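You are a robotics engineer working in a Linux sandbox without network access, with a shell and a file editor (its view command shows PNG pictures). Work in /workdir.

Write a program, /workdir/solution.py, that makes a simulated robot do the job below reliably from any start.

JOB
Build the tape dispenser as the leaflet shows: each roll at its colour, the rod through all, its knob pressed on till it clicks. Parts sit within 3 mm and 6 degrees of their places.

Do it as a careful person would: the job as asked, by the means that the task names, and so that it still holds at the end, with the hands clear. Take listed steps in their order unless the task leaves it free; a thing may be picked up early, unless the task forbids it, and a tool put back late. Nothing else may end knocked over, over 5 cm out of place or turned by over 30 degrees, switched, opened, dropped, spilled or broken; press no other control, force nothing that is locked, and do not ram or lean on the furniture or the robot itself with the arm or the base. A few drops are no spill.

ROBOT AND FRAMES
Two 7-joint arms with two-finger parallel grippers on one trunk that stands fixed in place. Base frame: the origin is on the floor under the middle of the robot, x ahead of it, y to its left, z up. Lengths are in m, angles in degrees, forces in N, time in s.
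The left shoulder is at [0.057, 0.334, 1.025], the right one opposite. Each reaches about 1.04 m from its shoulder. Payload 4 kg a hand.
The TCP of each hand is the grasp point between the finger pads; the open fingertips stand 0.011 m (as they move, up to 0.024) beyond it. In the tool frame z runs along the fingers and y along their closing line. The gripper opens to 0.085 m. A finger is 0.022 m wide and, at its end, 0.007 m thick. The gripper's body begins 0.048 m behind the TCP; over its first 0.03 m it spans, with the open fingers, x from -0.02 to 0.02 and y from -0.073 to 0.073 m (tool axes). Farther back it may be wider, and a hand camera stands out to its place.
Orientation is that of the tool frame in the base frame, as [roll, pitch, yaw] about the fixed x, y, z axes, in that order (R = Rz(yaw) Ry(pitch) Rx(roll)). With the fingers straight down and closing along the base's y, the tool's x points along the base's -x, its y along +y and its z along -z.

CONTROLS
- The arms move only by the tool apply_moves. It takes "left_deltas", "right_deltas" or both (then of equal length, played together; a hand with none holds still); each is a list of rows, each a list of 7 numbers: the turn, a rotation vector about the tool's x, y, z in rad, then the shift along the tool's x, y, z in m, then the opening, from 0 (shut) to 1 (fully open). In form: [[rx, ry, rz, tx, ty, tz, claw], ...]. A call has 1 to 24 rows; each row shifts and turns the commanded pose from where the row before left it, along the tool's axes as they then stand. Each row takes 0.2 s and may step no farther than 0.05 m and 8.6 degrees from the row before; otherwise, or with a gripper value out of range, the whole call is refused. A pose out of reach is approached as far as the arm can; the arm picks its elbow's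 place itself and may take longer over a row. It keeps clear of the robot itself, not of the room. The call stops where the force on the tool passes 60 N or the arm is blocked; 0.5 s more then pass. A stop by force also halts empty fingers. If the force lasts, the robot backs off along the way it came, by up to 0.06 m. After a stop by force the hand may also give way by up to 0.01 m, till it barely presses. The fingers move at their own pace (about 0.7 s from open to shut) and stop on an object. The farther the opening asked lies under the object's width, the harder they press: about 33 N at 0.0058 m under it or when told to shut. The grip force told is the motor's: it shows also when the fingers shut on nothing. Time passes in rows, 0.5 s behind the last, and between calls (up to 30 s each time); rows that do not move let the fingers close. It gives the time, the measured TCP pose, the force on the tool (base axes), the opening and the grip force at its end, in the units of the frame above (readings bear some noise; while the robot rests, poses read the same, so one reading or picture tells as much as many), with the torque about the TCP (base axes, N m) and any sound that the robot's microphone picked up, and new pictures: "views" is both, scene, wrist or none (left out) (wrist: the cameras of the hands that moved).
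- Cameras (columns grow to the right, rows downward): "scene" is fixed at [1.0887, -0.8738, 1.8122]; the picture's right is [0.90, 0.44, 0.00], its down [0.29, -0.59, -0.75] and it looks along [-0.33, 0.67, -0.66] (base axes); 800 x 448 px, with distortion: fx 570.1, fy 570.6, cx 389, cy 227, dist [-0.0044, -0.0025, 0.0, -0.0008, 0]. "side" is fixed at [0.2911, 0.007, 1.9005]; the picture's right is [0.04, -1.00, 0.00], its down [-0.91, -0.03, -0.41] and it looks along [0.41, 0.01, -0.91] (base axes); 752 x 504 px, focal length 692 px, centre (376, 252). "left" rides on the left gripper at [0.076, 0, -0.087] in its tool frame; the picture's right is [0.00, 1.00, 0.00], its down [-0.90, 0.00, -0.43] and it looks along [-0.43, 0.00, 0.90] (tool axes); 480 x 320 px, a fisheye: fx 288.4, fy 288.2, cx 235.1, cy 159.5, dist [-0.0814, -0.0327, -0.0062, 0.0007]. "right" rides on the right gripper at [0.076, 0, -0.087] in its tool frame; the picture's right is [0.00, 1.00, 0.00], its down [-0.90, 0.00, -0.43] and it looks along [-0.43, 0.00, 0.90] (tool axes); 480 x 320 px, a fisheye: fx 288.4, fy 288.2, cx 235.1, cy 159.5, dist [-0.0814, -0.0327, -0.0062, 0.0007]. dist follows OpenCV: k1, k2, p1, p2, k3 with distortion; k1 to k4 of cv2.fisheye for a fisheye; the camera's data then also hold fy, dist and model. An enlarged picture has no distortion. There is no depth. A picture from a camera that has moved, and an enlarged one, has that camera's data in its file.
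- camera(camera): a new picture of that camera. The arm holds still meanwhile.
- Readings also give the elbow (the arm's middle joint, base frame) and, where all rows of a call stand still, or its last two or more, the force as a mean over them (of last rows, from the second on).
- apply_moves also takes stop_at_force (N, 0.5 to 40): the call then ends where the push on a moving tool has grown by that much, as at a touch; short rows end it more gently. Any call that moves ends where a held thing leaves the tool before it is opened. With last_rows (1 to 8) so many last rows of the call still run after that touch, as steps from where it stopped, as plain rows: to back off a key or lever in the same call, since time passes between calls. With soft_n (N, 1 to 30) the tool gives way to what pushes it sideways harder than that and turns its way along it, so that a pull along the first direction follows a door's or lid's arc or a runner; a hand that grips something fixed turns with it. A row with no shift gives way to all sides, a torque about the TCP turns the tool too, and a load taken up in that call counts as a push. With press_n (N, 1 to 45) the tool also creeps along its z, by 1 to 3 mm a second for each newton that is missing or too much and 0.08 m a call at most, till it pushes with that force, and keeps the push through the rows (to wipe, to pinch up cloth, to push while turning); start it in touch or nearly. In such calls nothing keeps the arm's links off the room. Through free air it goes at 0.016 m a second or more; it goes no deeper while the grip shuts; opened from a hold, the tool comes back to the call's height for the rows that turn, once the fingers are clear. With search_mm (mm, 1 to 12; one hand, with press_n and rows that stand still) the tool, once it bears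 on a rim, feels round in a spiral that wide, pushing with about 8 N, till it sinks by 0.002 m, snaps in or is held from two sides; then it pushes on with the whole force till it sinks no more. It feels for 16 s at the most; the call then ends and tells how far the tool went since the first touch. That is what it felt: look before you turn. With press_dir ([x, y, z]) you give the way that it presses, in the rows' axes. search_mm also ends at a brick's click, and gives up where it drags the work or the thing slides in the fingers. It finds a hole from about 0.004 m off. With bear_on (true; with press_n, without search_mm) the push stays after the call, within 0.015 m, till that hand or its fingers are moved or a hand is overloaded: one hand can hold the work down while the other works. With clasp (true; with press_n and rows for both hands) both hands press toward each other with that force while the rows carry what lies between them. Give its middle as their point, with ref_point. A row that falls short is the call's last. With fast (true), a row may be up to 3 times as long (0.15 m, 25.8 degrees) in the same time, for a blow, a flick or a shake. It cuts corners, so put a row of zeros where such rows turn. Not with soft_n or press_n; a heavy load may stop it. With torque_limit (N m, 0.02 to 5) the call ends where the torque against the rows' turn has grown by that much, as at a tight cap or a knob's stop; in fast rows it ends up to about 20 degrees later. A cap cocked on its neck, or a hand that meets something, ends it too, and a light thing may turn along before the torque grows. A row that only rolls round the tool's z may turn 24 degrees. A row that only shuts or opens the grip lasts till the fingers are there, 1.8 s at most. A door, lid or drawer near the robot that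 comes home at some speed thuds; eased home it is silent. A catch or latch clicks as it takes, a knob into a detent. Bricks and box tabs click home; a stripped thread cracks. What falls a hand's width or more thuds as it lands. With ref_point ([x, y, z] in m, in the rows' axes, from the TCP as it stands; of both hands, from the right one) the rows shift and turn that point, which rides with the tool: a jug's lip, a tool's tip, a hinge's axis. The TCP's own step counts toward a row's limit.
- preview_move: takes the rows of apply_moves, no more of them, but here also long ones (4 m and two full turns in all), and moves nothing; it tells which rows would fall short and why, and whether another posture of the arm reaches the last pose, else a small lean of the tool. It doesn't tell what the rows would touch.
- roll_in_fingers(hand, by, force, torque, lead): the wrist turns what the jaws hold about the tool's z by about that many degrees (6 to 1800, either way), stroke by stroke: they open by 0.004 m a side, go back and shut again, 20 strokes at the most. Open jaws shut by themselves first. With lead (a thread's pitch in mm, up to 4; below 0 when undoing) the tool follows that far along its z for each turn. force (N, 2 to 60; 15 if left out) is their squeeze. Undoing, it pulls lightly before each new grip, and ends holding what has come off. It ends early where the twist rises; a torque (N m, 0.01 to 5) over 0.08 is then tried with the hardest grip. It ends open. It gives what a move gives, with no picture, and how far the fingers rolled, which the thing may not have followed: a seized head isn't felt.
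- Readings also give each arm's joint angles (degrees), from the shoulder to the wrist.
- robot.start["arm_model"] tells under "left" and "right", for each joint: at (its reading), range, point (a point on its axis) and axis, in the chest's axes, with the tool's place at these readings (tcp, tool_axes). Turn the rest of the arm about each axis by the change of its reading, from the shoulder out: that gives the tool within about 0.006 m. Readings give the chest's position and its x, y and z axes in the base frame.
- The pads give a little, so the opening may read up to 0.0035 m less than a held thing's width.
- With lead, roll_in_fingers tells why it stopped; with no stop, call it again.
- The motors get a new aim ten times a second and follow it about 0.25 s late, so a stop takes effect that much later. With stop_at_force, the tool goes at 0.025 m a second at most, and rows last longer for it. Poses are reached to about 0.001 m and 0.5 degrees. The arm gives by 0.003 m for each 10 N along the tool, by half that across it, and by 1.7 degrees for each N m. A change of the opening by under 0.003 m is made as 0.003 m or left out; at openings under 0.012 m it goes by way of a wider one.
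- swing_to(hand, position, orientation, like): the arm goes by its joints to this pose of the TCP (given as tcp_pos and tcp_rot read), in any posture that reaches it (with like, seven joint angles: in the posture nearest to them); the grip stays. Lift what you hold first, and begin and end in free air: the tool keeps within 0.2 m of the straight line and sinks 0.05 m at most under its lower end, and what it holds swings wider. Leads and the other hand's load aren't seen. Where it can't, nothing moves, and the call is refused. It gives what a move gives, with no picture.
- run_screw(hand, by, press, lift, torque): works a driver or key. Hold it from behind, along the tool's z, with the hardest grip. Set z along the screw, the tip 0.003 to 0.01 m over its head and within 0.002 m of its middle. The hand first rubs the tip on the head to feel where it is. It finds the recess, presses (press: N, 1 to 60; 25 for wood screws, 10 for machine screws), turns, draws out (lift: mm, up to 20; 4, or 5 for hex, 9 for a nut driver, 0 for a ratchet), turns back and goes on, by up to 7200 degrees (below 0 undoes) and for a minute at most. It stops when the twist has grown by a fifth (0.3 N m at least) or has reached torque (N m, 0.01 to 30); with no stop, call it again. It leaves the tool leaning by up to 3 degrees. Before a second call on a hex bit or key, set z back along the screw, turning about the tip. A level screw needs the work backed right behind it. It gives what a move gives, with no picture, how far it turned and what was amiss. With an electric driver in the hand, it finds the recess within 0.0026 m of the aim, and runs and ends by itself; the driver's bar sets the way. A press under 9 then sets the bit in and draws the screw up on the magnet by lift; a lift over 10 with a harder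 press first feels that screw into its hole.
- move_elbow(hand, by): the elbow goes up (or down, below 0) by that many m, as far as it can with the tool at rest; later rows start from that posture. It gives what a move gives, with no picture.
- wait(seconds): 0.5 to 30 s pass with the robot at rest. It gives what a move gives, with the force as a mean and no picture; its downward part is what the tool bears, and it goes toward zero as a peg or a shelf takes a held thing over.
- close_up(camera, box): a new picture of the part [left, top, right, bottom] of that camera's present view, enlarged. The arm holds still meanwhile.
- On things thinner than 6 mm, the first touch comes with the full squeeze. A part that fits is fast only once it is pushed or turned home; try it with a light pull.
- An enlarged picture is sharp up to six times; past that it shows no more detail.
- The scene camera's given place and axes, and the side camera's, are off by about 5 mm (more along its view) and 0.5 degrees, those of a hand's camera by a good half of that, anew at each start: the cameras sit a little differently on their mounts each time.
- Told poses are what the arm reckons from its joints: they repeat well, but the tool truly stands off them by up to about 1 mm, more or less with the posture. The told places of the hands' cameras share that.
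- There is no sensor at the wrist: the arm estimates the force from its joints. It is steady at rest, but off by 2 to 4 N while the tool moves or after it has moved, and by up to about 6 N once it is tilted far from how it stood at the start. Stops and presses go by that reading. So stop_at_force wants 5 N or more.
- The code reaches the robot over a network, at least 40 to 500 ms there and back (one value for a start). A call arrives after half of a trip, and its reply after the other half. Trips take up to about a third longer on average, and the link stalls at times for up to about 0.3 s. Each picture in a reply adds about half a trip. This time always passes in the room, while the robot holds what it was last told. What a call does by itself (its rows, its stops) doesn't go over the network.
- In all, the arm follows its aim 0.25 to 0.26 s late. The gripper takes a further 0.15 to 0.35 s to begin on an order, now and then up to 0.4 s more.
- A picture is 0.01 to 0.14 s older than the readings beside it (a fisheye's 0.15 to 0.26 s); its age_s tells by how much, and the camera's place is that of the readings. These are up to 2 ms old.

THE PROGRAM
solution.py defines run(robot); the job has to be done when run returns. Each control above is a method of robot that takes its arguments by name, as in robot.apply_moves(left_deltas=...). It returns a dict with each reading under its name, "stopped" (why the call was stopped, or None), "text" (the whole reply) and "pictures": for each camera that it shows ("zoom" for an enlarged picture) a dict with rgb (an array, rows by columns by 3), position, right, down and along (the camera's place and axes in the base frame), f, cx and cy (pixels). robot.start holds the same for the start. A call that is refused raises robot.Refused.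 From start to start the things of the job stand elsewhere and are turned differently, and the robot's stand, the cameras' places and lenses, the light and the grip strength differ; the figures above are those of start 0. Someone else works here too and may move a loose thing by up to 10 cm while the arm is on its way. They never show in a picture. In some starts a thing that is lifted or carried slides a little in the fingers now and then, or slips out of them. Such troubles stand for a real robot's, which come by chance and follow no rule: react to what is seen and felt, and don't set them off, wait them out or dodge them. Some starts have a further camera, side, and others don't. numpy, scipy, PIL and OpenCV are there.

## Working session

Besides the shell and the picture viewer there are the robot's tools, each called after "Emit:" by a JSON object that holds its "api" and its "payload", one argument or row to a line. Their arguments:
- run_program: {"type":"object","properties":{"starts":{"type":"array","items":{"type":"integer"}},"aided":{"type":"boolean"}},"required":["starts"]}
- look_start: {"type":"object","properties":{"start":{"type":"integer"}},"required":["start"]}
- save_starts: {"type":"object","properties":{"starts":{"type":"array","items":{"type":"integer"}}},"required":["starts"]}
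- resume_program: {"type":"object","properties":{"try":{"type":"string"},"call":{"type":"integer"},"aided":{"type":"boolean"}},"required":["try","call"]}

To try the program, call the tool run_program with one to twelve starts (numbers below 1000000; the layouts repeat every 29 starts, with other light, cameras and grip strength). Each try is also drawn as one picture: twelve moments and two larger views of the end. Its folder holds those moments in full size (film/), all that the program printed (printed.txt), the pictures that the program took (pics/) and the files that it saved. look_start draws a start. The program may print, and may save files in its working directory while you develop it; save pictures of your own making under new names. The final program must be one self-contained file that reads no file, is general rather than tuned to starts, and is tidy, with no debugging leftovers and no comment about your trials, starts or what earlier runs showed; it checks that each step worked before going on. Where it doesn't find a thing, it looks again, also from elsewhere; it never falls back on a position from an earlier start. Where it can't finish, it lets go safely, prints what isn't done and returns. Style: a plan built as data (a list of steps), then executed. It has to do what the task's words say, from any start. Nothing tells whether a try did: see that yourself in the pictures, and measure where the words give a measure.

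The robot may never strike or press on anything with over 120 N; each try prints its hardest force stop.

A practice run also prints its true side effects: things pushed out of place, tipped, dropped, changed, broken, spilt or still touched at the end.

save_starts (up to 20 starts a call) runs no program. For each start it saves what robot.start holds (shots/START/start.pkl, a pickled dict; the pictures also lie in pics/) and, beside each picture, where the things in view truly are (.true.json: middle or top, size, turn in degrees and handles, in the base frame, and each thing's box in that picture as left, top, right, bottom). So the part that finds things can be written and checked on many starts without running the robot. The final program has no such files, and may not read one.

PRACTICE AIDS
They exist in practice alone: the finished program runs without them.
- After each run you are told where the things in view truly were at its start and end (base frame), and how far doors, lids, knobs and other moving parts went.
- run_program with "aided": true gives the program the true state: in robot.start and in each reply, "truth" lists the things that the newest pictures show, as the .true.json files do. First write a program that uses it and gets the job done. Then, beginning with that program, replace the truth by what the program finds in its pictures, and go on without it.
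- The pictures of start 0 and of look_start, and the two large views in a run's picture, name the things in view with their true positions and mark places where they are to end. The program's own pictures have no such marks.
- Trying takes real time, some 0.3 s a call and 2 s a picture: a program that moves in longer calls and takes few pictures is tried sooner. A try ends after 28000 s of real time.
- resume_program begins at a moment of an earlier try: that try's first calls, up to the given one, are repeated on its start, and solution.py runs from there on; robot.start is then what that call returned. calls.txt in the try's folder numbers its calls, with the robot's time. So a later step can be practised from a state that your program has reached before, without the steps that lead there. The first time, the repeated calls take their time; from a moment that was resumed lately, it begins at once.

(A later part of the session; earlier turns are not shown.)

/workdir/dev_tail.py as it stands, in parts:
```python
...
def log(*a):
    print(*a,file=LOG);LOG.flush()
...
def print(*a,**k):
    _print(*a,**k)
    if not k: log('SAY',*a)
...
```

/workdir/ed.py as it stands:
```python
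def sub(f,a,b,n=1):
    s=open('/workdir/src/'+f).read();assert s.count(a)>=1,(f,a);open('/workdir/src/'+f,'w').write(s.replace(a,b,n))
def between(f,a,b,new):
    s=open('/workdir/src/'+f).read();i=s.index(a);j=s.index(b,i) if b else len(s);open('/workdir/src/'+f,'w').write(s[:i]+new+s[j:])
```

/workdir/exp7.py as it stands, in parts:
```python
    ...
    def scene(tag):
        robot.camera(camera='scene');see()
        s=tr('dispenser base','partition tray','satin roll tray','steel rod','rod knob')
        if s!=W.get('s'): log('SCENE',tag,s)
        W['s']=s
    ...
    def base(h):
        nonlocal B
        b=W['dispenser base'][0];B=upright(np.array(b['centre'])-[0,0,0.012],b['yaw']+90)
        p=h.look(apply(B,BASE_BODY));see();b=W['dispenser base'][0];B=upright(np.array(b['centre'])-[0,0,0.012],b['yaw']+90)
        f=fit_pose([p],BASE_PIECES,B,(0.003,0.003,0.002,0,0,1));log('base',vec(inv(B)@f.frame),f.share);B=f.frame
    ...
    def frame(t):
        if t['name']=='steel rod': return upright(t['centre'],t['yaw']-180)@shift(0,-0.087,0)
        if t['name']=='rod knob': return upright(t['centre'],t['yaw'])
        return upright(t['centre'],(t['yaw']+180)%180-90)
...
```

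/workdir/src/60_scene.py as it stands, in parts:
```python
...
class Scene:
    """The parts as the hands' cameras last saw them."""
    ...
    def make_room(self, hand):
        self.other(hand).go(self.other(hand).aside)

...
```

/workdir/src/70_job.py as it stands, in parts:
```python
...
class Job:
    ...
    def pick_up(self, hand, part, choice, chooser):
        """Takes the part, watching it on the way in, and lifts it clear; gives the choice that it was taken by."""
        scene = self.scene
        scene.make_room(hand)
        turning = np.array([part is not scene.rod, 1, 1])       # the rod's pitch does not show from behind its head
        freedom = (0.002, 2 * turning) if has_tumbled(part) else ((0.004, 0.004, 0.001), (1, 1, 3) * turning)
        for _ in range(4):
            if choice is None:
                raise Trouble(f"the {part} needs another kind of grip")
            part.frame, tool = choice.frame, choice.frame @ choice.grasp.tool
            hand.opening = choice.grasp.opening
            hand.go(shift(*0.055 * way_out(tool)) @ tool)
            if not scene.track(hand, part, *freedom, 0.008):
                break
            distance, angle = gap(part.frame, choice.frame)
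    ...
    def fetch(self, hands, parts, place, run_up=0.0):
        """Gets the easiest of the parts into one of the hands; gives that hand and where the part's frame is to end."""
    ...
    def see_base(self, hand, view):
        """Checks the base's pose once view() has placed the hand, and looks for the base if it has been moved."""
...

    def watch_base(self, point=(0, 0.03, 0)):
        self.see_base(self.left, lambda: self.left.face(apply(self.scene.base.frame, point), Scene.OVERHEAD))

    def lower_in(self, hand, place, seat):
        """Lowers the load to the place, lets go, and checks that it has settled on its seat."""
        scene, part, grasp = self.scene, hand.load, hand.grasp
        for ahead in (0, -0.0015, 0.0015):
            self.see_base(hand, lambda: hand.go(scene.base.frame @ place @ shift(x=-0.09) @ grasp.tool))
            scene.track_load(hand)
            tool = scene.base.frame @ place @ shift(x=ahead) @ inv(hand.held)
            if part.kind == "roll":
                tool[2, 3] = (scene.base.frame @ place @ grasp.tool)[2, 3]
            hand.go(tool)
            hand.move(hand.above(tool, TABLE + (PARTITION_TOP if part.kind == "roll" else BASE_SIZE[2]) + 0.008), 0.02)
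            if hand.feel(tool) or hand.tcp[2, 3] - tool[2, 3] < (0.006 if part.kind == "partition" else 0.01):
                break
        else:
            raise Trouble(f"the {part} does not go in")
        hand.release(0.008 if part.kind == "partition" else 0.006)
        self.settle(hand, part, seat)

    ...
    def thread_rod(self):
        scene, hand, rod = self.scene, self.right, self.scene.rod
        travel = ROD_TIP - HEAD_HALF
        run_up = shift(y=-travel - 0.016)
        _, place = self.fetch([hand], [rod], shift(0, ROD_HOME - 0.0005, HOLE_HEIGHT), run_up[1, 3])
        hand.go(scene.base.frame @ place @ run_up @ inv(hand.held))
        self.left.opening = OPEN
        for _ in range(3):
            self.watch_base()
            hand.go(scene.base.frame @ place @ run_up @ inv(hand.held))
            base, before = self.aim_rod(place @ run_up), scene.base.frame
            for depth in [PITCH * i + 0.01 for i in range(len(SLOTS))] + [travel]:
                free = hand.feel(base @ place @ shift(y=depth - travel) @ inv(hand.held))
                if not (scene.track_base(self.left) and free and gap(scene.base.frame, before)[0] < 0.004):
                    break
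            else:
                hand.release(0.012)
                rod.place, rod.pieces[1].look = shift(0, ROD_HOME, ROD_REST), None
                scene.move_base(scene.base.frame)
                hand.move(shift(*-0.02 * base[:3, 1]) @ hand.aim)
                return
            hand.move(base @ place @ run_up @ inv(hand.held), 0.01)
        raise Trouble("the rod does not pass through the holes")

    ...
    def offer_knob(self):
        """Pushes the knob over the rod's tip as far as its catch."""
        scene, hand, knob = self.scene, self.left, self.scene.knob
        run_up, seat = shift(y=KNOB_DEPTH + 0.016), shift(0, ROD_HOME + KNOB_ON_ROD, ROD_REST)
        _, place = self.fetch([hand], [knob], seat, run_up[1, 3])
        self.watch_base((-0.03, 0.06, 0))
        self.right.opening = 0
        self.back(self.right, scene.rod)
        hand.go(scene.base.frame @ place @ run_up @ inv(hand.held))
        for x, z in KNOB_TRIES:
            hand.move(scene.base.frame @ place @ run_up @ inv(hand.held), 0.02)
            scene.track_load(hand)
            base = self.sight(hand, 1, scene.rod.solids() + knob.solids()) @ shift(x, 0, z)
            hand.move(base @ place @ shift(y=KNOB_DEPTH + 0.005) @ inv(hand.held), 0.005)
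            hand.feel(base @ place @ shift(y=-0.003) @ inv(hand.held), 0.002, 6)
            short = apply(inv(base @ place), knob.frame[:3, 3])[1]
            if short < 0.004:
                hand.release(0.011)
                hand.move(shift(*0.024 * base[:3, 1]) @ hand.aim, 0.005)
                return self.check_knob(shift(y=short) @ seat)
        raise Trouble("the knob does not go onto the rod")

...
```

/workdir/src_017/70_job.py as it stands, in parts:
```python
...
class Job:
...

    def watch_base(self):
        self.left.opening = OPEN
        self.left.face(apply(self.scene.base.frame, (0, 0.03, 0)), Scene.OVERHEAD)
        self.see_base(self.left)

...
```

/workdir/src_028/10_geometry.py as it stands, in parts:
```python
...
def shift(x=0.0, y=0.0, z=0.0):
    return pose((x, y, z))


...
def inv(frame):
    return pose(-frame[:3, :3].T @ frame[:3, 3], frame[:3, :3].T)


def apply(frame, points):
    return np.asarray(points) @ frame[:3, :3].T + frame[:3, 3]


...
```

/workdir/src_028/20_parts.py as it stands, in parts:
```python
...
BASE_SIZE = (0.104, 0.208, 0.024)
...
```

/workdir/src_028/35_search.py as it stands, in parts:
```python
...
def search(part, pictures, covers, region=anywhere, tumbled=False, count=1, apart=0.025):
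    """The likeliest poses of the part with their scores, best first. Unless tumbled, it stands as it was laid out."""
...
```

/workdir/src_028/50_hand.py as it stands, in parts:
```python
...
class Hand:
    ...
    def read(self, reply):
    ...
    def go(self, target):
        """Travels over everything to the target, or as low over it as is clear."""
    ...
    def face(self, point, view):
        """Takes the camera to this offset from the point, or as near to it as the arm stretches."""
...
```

View /workdir/tmp/a.png

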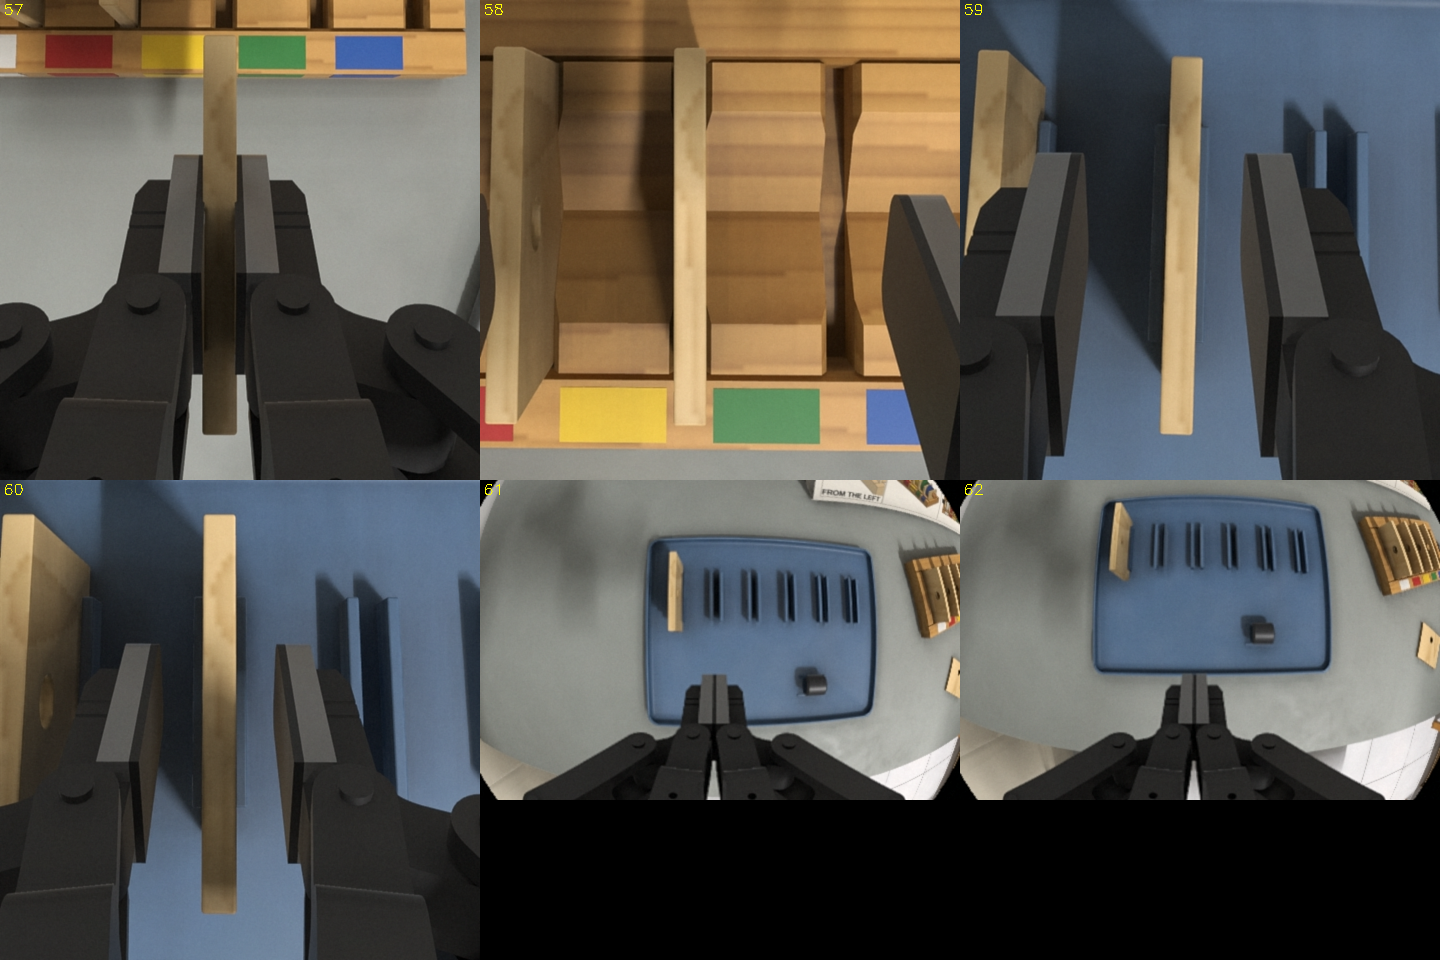

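```bash
cd /workdir && python - <<'E'
import re,glob,numpy as np
for f in sorted(glob.glob('runs/0[12]*/log.txt')):
    L=open(f).read().split('\n');seen={}
    for i,l in enumerate(L):
        m=re.search(r'v\[(\d+)\] track_load (\w+) ([\d.]+)/([\d.]+)/\d+ d \[(.*?)\]',l)
        if m and m[1] not in seen:
            seen[m[1]]=1;d=np.array(m[5].split(),float)
            if m[2]=='partition' and (np.abs(d[:3]).max()>2.5 or np.abs(d[3:]).max()>3): print(f[5:-8],l[:130])
        if 'slipped' in l:
            prev=[x for x in L[max(0,i-6):i] if ' apply ' in x or ' feel ' in x]
            print('  SLIP',f[5:-8],l[4:70],'|',*[re.search(r'p \[.*?\]',x)[0] for x in prev[-2:]],(re.search(r'row \d+',prev[-1]) or [''])[0])
E
```

```text
  SLIP 017_start4 roll onto mark 4: the green roll slipped out of the right hand | p [ 732.2 -296.6  838.2] p [ 732.1 -296.3  895.1] row 4
  SLIP 017_start4 roll onto mark 5: the blue roll slipped out of the right hand | p [ 744.  -245.9  838. ] p [ 744.5 -245.8  894.8] row 4
  SLIP 019_start1 partition into slot 1: the partition slipped out of the left hand | p [710.8 315.7 799.2] p [711.1 316.2 825.1] 
019_start1   #142 f54 v[49] track_load partition 0.97/0.92/78 d [ 0.5 -0.  -3.6  0.1 -0.1 -0. ] err [ 0.2 -0.4  0.5] yaw -0.4 tilt 0
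  SLIP 019_start8 partition into slot 5: the partition slipped out of the left hand | p [723.1 414.1 798. ] p [723.4 413.7 824.1] 
019_start8   #138 f52 v[47] track_load partition 0.99/0.98/81 d [ 0.5 -0.  -6.4 -0.  -1.4 -0. ] err [-0.5 -0.1 -0.5] yaw -0.0 tilt 1
019_start8   #157 f59 v[52] track_load partition 0.98/0.96/83 d [-0.4 -0.  -2.6 -0.1  0.1 -0. ] err [-0.8 -1.  -1.1] yaw -0.0 tilt 0
019_start9   #151 f58 v[49] track_load partition 1.00/1.00/78 d [-0.6  0.  -6.8  0.1 -0.5 -0. ] err [-0.5  0.5 -1. ] yaw -0.1 tilt 1
023_start11   #136 f54 v[47] track_load partition 1.00/1.00/87 d [ 1.6 -0.  -0.7  0.  -4.   0. ] err [0.5 0.2 0.4] yaw 0.3 tilt 2
023_start12   #103 f37 v[38] track_load partition 0.99/0.96/162 d [ 0.1 -0.2  3.6  4.9  1.1 -1. ] err [ 0.1 -0.7 -0.2] yaw 0.2 tilt 46
  SLIP 023_start12 knob onto the rod: the knob slipped out of the left hand | p [745.7 216.2 796.5] p [743.4 216.2 821.5] row 3
024_start12   #137 f53 v[45] track_load partition 0.99/0.96/74 d [-1.3 -0.  -6.   0.   0.7 -0. ] err [-1.4 -0.4  0.3] yaw 0.3 tilt 1
  SLIP 024_start12 roll onto mark 4: the green roll slipped out of the right hand | p [ 724.5 -184.7  815.1] p [ 724.3 -185.   839. ] row 3
024_start13   #164 f72 v[59] track_load partition 1.00/1.00/82 d [ 0.2 -0.  -3.1  0.  -0.6 -0.1] err [0.2 1.1 0.4] yaw -1.0 tilt 0
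024_start14   #101 f39 v[35] track_load partition 0.96/0.93/76 d [-0.3  0.  -7.3  0.  -2.2 -0. ] err [-1.   0.  -1.1] yaw 0.5 tilt 2
  SLIP 024_start14 knob onto the rod: the knob slipped out of the left hand | p [613.2 306.9 799.8] p [613.  307.7 858.1] row 4
024_start15   #125 f48 v[42] track_load partition 0.99/0.86/77 d [-2.6 -0.  -6.7  0.   2.2  0. ] err [-0.   0.  -0.4] yaw -0.4 tilt 3
024_start16   #82 f32 v[30] track_load partition 0.96/0.59/78 d [-0.5  0.  -0.1  0.   3.2 -0. ] err [ 0.6 -0.4  1.1] yaw -0.4 tilt 1
024_start9   #143 f56 v[47] track_load partition 1.00/1.00/76 d [-1.6 -0.  -6.2  0.1 -0.6  0. ] err [-0.5  0.5 -1.3] yaw -0.4 tilt 0
  SLIP 024_start9 roll onto mark 1: the white roll slipped out of the right hand | p [ 724.8 -186.   812.8] p [ 724.6 -186.   837.5] row 3
  SLIP 024_start9 roll onto mark 1: the white roll slipped out of the right hand | p [ 727.3 -185.4  812.3] p [ 726.7 -185.   836.7] row 3
025_start20   #74 f30 v[30] track_load partition 0.97/0.84/78 d [-0.9 -0.1 -3.5  0.  -0.2  0. ] err [-1.2 -0.7 -0.8] yaw -0.5 tilt 0
025_start21   #114 f45 v[43] track_load partition 1.00/1.00/75 d [-0.2  0.  -6.2  0.1  0.5  0. ] err [-0.3 -0.3  0.1] yaw -0.0 tilt 0
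  SLIP 025_start21 roll onto mark 5: the blue roll slipped out of the right hand | p [ 711.6 -138.8  894.7] p [652.1 -21.4 894.9] row 5
025_start22   #249 f103 v[96] track_load partition 0.87/0.75/73 d [-1.4 -0.  -2.9  0.1  0.3 -0. ] err [-0.2  0.3 -2.4] yaw 0.0 tilt 1
025_start23   #282 f123 v[110] track_load partition 0.96/0.96/106 d [-1.6 -0.   3.5  0.  -2.7  0.1] err [-0.1  0.2 -0.2] yaw -0.3 tilt 2
025_start23   #379 f159 v[138] track_load partition 1.00/1.00/75 d [-0.3 -0.  -5.2  0.   0.1  0. ] err [-0.   0.1 -0.6] yaw -0.0 tilt 0
026_start22   #62 f24 v[28] track_load partition 0.93/0.89/70 d [-2.6 -0.1 -4.2 -0.   1.1 -0. ] err [-0.5  0.3 -1.7] yaw -0.4 tilt 2
026_start22   #99 f38 v[38] track_load partition 0.93/0.91/78 d [-1.5 -0.1 -3.1 -0.   0.5 -0.1] err [-0.8  0.7 -2.7] yaw 0.6 tilt 1
  SLIP 026_start22 partition into slot 4: the partition slipped out of the left hand | p [731.8 479.1 797.7] p [731.9 479.1 822.9] row 5
026_start23   #122 f46 v[42] track_load partition 1.00/1.00/79 d [-1.4 -0.  -2.7 -0.   0.5 -0. ] err [ 0.1 -0.2 -0.6] yaw -0.3 tilt 1
027_start25   #194 f92 v[91] track_load partition 0.92/0.80/73 d [-2.  -0.  -3.1  0.1  0.8  0.1] err [-0.2  1.4 -0.1] yaw 0.2 tilt 1
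027_start26   #104 f39 v[37] track_load partition 0.99/0.97/81 d [-1.  -0.  -3.2  0.   0.7 -0. ] err [ 0.3 -0.4  0.6] yaw -0.3 tilt 1
027_start26   #141 f53 v[47] track_load partition 0.95/0.68/81 d [-1.5 -0.  -3.5  0.   3.2  0. ] err [ 0.9 -0.7  1.6] yaw -0.4 tilt 3
028_start25   #57 f18 v[25] track_load partition 0.99/0.97/75 d [-1.2 -0.1 -7.4 -0.1 -0.8  0.1] err [-0.2  1.7 -0.1] yaw 0.2 tilt 0
028_start25   #130 f46 v[45] track_load partition 1.00/1.00/76 d [ 0.3  0.  -5.5  0.1 -0.4  0. ] err [ 0.2  1.7 -0.6] yaw 0.1 tilt 0
028_start25   #149 f53 v[50] track_load partition 0.99/0.98/74 d [-1.4  0.  -4.5  0.1  0.4  0. ] err [-0.4  1.3 -0.4] yaw 0.4 tilt 1
  SLIP 028_start25 roll onto mark 4: the green roll slipped out of the right hand | p [718.2 -95.  813.6] p [718.3 -94.8 839. ] row 5
028_start26   #155 f64 v[62] track_load partition 0.99/0.97/79 d [-0.6 -0.  -4.   0.   0.3 -0. ] err [ 0.3  0.3 -0.1] yaw -0.0 tilt 1
029_start29   #164 f76 v[62] track_load partition 0.95/0.84/74 d [-0.  -0.  -4.4  0.  -0.7 -0. ] err [ 0.9  1.4 -0. ] yaw -0.1 tilt 0
029_start32   #94 f37 v[35] track_load partition 0.82/0.06/71 d [-1.6  0.  -5.  -0.1 -1.6  0. ] err [-0.3  0.2  1.6] yaw -0.5 tilt 1
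  SLIP 029_start33 partition into slot 5: the partition slipped out of the left hand | p [725.8 316.5 877.2] p [682.1 -76.4 877.1] row 11
  SLIP 029_start34 partition into slot 3: the partition slipped out of the left hand | p [727.9 245.4 797.7] p [728.  245.4 823.7] 
029_start34   #131 f56 v[48] track_load partition 0.97/0.84/76 d [ 0.5 -0.  -5.6  0.  -1.9 -0.1] err [-0.1  0.4  0.6] yaw 0.0 tilt 0
029_start36   #111 f48 v[40] track_load partition 1.00/1.00/77 d [-0.6 -0.  -6.3  0.  -0.9 -0.1] err [-0.7 -0.  -0.4] yaw -0.4 tilt 0
029_start36   #148 f68 v[50] track_load partition 0.99/0.86/74 d [ 0.2 -0.  -7.   0.  -1.1 -0.1] err [0.7 0.1 0.5] yaw -0.2 tilt 0
029_start38   #129 f58 v[45] track_load partition 1.00/1.00/80 d [-2.4 -0.  -2.7  0.   0.8  0. ] err [-0.5  0.  -0.8] yaw -0.0 tilt 1
029_start38   #148 f68 v[50] track_load partition 1.00/1.00/78 d [-2.2 -0.  -3.5 -0.   1.5  0. ] err [-0.2  0.1 -1.1] yaw -0.0 tilt 2
```

```bash
cd /workdir && python - <<'E'
from ed import *
sub('70_job.py','''        for ahead in (0, -0.0015, 0.0015):
            self.see_base(hand, lambda: hand.go(scene.base.frame @ place @ shift(x=-0.09) @ grasp.tool))
''','''        before, aside = place @ shift(x=-0.09) @ grasp.tool, apply(inv(scene.base.frame), part.frame[:3, 3])[1]
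        if abs(aside) > BASE_SIZE[1] / 2:       # round the base's corner, not over what is built in
            hand.go(scene.base.frame @ shift(y=np.sign(aside) * BASE_SIZE[1] / 2 - place[1, 3]) @ before)
        for ahead in (0, -0.0015, 0.0015):
            self.see_base(hand, lambda: hand.go(scene.base.frame @ before))
''')
sub('70_job.py','''        _, place = self.fetch([hand], [knob], seat, run_up[1, 3])
        self.watch_base((-0.03, 0.06, 0))
''','''        self.watch_base()
        _, place = self.fetch([hand], [knob], seat, run_up[1, 3])
''')
sub('70_job.py','''    def watch_base(self, point=(0, 0.03, 0)):
        self.see_base(self.left, lambda: self.left.face(apply(self.scene.base.frame, point), Scene.OVERHEAD))
''','''    def watch_base(self):
        self.see_base(self.left, lambda: self.left.face(apply(self.scene.base.frame, (0, 0.03, 0)), Scene.OVERHEAD))
''')
E
grep -n "STEP.*knob onto" -B12 -A12 runs/029_start35/log.txt | cut -c1-150; ./mk.sh
```

```text
370-    #283 t450.3 feel r p [ 753.3 -195.8  802.2] F [0.9, 0.7, -0.4] w 0.0216 q [ 11  63  30  62 -65  65 -57]
371-  #284 f141 v[90] track_base base 0.95/0.86/500 d [ 0. -0.  0.  0.  0. -0.] err [0.6 1.2 0.5] yaw -0.2 tilt 0
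372-    #285 t452.9 feel r p [ 756.7 -160.9  802. ] F [1.4, -0.8, 0.5] w 0.0216 q [ 14  63  30  61 -65  63 -60]
373-  #286 f142 v[91] track_base base 0.95/0.87/501 d [-0.   0.1  0.   0.   0.   0. ] err [0.5 1.3 0.5] yaw -0.2 tilt 0
374-    #287 t455.6 feel r p [ 759.6 -126.4  801.2] F [-0.4, 2.4, -2.0] w 0.0216 q [ 18  64  31  60 -66  63 -64]
375-  #288 f143 v[92] track_base base 0.95/0.86/500 d [ 0.  -0.1  0.   0.   0.   0. ] err [0.5 1.2 0.5] yaw -0.2 tilt 0
376-    #289 t458.2 feel r p [761.9 -91.4 800.8] F [1.3, -0.5, -0.1] w 0.0216 q [ 20  65  31  58 -66  62 -67]
377-  #290 f144 v[93] track_base base 0.96/0.89/504 d [-0.   0.1 -0.1  0.   0.   0. ] err [0.5 1.3 0.5] yaw -0.2 tilt 0
378-    #291 t460.1 feel r p [763.5 -81.4 801.1] F [-0.1, 1.3, -0.6] w 0.0216 q [ 21  65  31  56 -65  62 -69]
379-  #292 f145 v[94] track_base base 0.96/0.89/498 d [ 0. -0.  0.  0.  0.  0.] err [0.5 1.3 0.5] yaw -0.2 tilt 0
380-    #293 t462.5 apply r p [763.5 -81.4 801.2] F [0.3, 1.0, 0.1] w 0.0335 q [ 21  65  31  56 -65  62 -69]
381-    #294 t463.9 apply r p [ 761.2 -101.2  801. ] F [0.8, 1.5, 0.5] w 0.0335 q [ 19  64  30  58 -65  62 -66]
382:STEP #294 knob onto the rod
383-    #295 t465.9 apply r p [ 761.3 -101.2  852.4] F [0.5, 0.6, 2.1] w 0.0335 q [ 19  61  31  56 -62  66 -70]
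384-    #296 t468.6 apply r p [ 619.9 -280.1  941.1] F [1.0, 1.5, 1.5] w 0.0335 q [ 18  30  34  99 -53  49  -9]
385-    #297 t471.6 apply r p [ 479.4 -458.9 1030.4] F [1.5, 1.4, 3.0] w 0.0335 q [ 11   4  38 112 -20  44  39]
386-    #298 t474.4 apply l p [692.6 169.4 872.5] F [0.0, 1.6, 1.4] w 0.036 q [ 19  48  10  67  -8  56 -54]
387-    #299 t477.0 apply l p [674.3 275.3 849.9] F [-0.5, -0.7, 0.0] w 0.036 q [  2  53  11  62 -25  70 -72]
388-  #300 f146 v[95] pick_up knob 0.71/0.57/44 d [-0.1 -0.1 -1.2  0.1 -0.  -0.1] err [-0.4 -0.8 -1.4] yaw -0.5 tilt 90
389-  hole 0.12
390-    #301 t478.8 apply l p [674.2 275.4 819.1] F [0.7, 0.1, 0.2] w 0.036 q [  2  55  10  64 -26  66 -71]
391-    #302 t481.4 feel l p [674.2 274.9 775.3] F [0.6, 1.0, 0.7] w 0.036 q [  2  58  10  66 -27  62 -69]
392-  #303 f147 v[96] has_stayed knob 0.49/0.41/26 d [ 0.1  0.9  1.2 -0.6 -0.   0.5] err [-0.3  0.1 -0.2] yaw 0.0 tilt 90
393-    #304 t483.0 apply l p [674.1 274.8 775.3] F [0.5, 1.1, 0.8] w 0.0216 q [  2  58  10  66 -27  61 -69]
394-    #305 t484.6 apply l p [674.1 275.5 800.2] F [-0.6, 0.9, -1.2] w 0.0216 q [  2  56  10  65 -26  64 -70]
1786 solution.py
```

```bash
cd /workdir && python - <<'E'
from ed import *
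sub('70_job.py','''        self.watch_base()
        _, place = self.fetch([hand], [knob], seat, run_up[1, 3])
''','''        scene.make_room(hand)
        self.watch_base()
        _, place = self.fetch([hand], [knob], seat, run_up[1, 3])
''')
E
./mk.sh; rm -rf src_029; cp -r src src_029
```

```text
1787 solution.py
```

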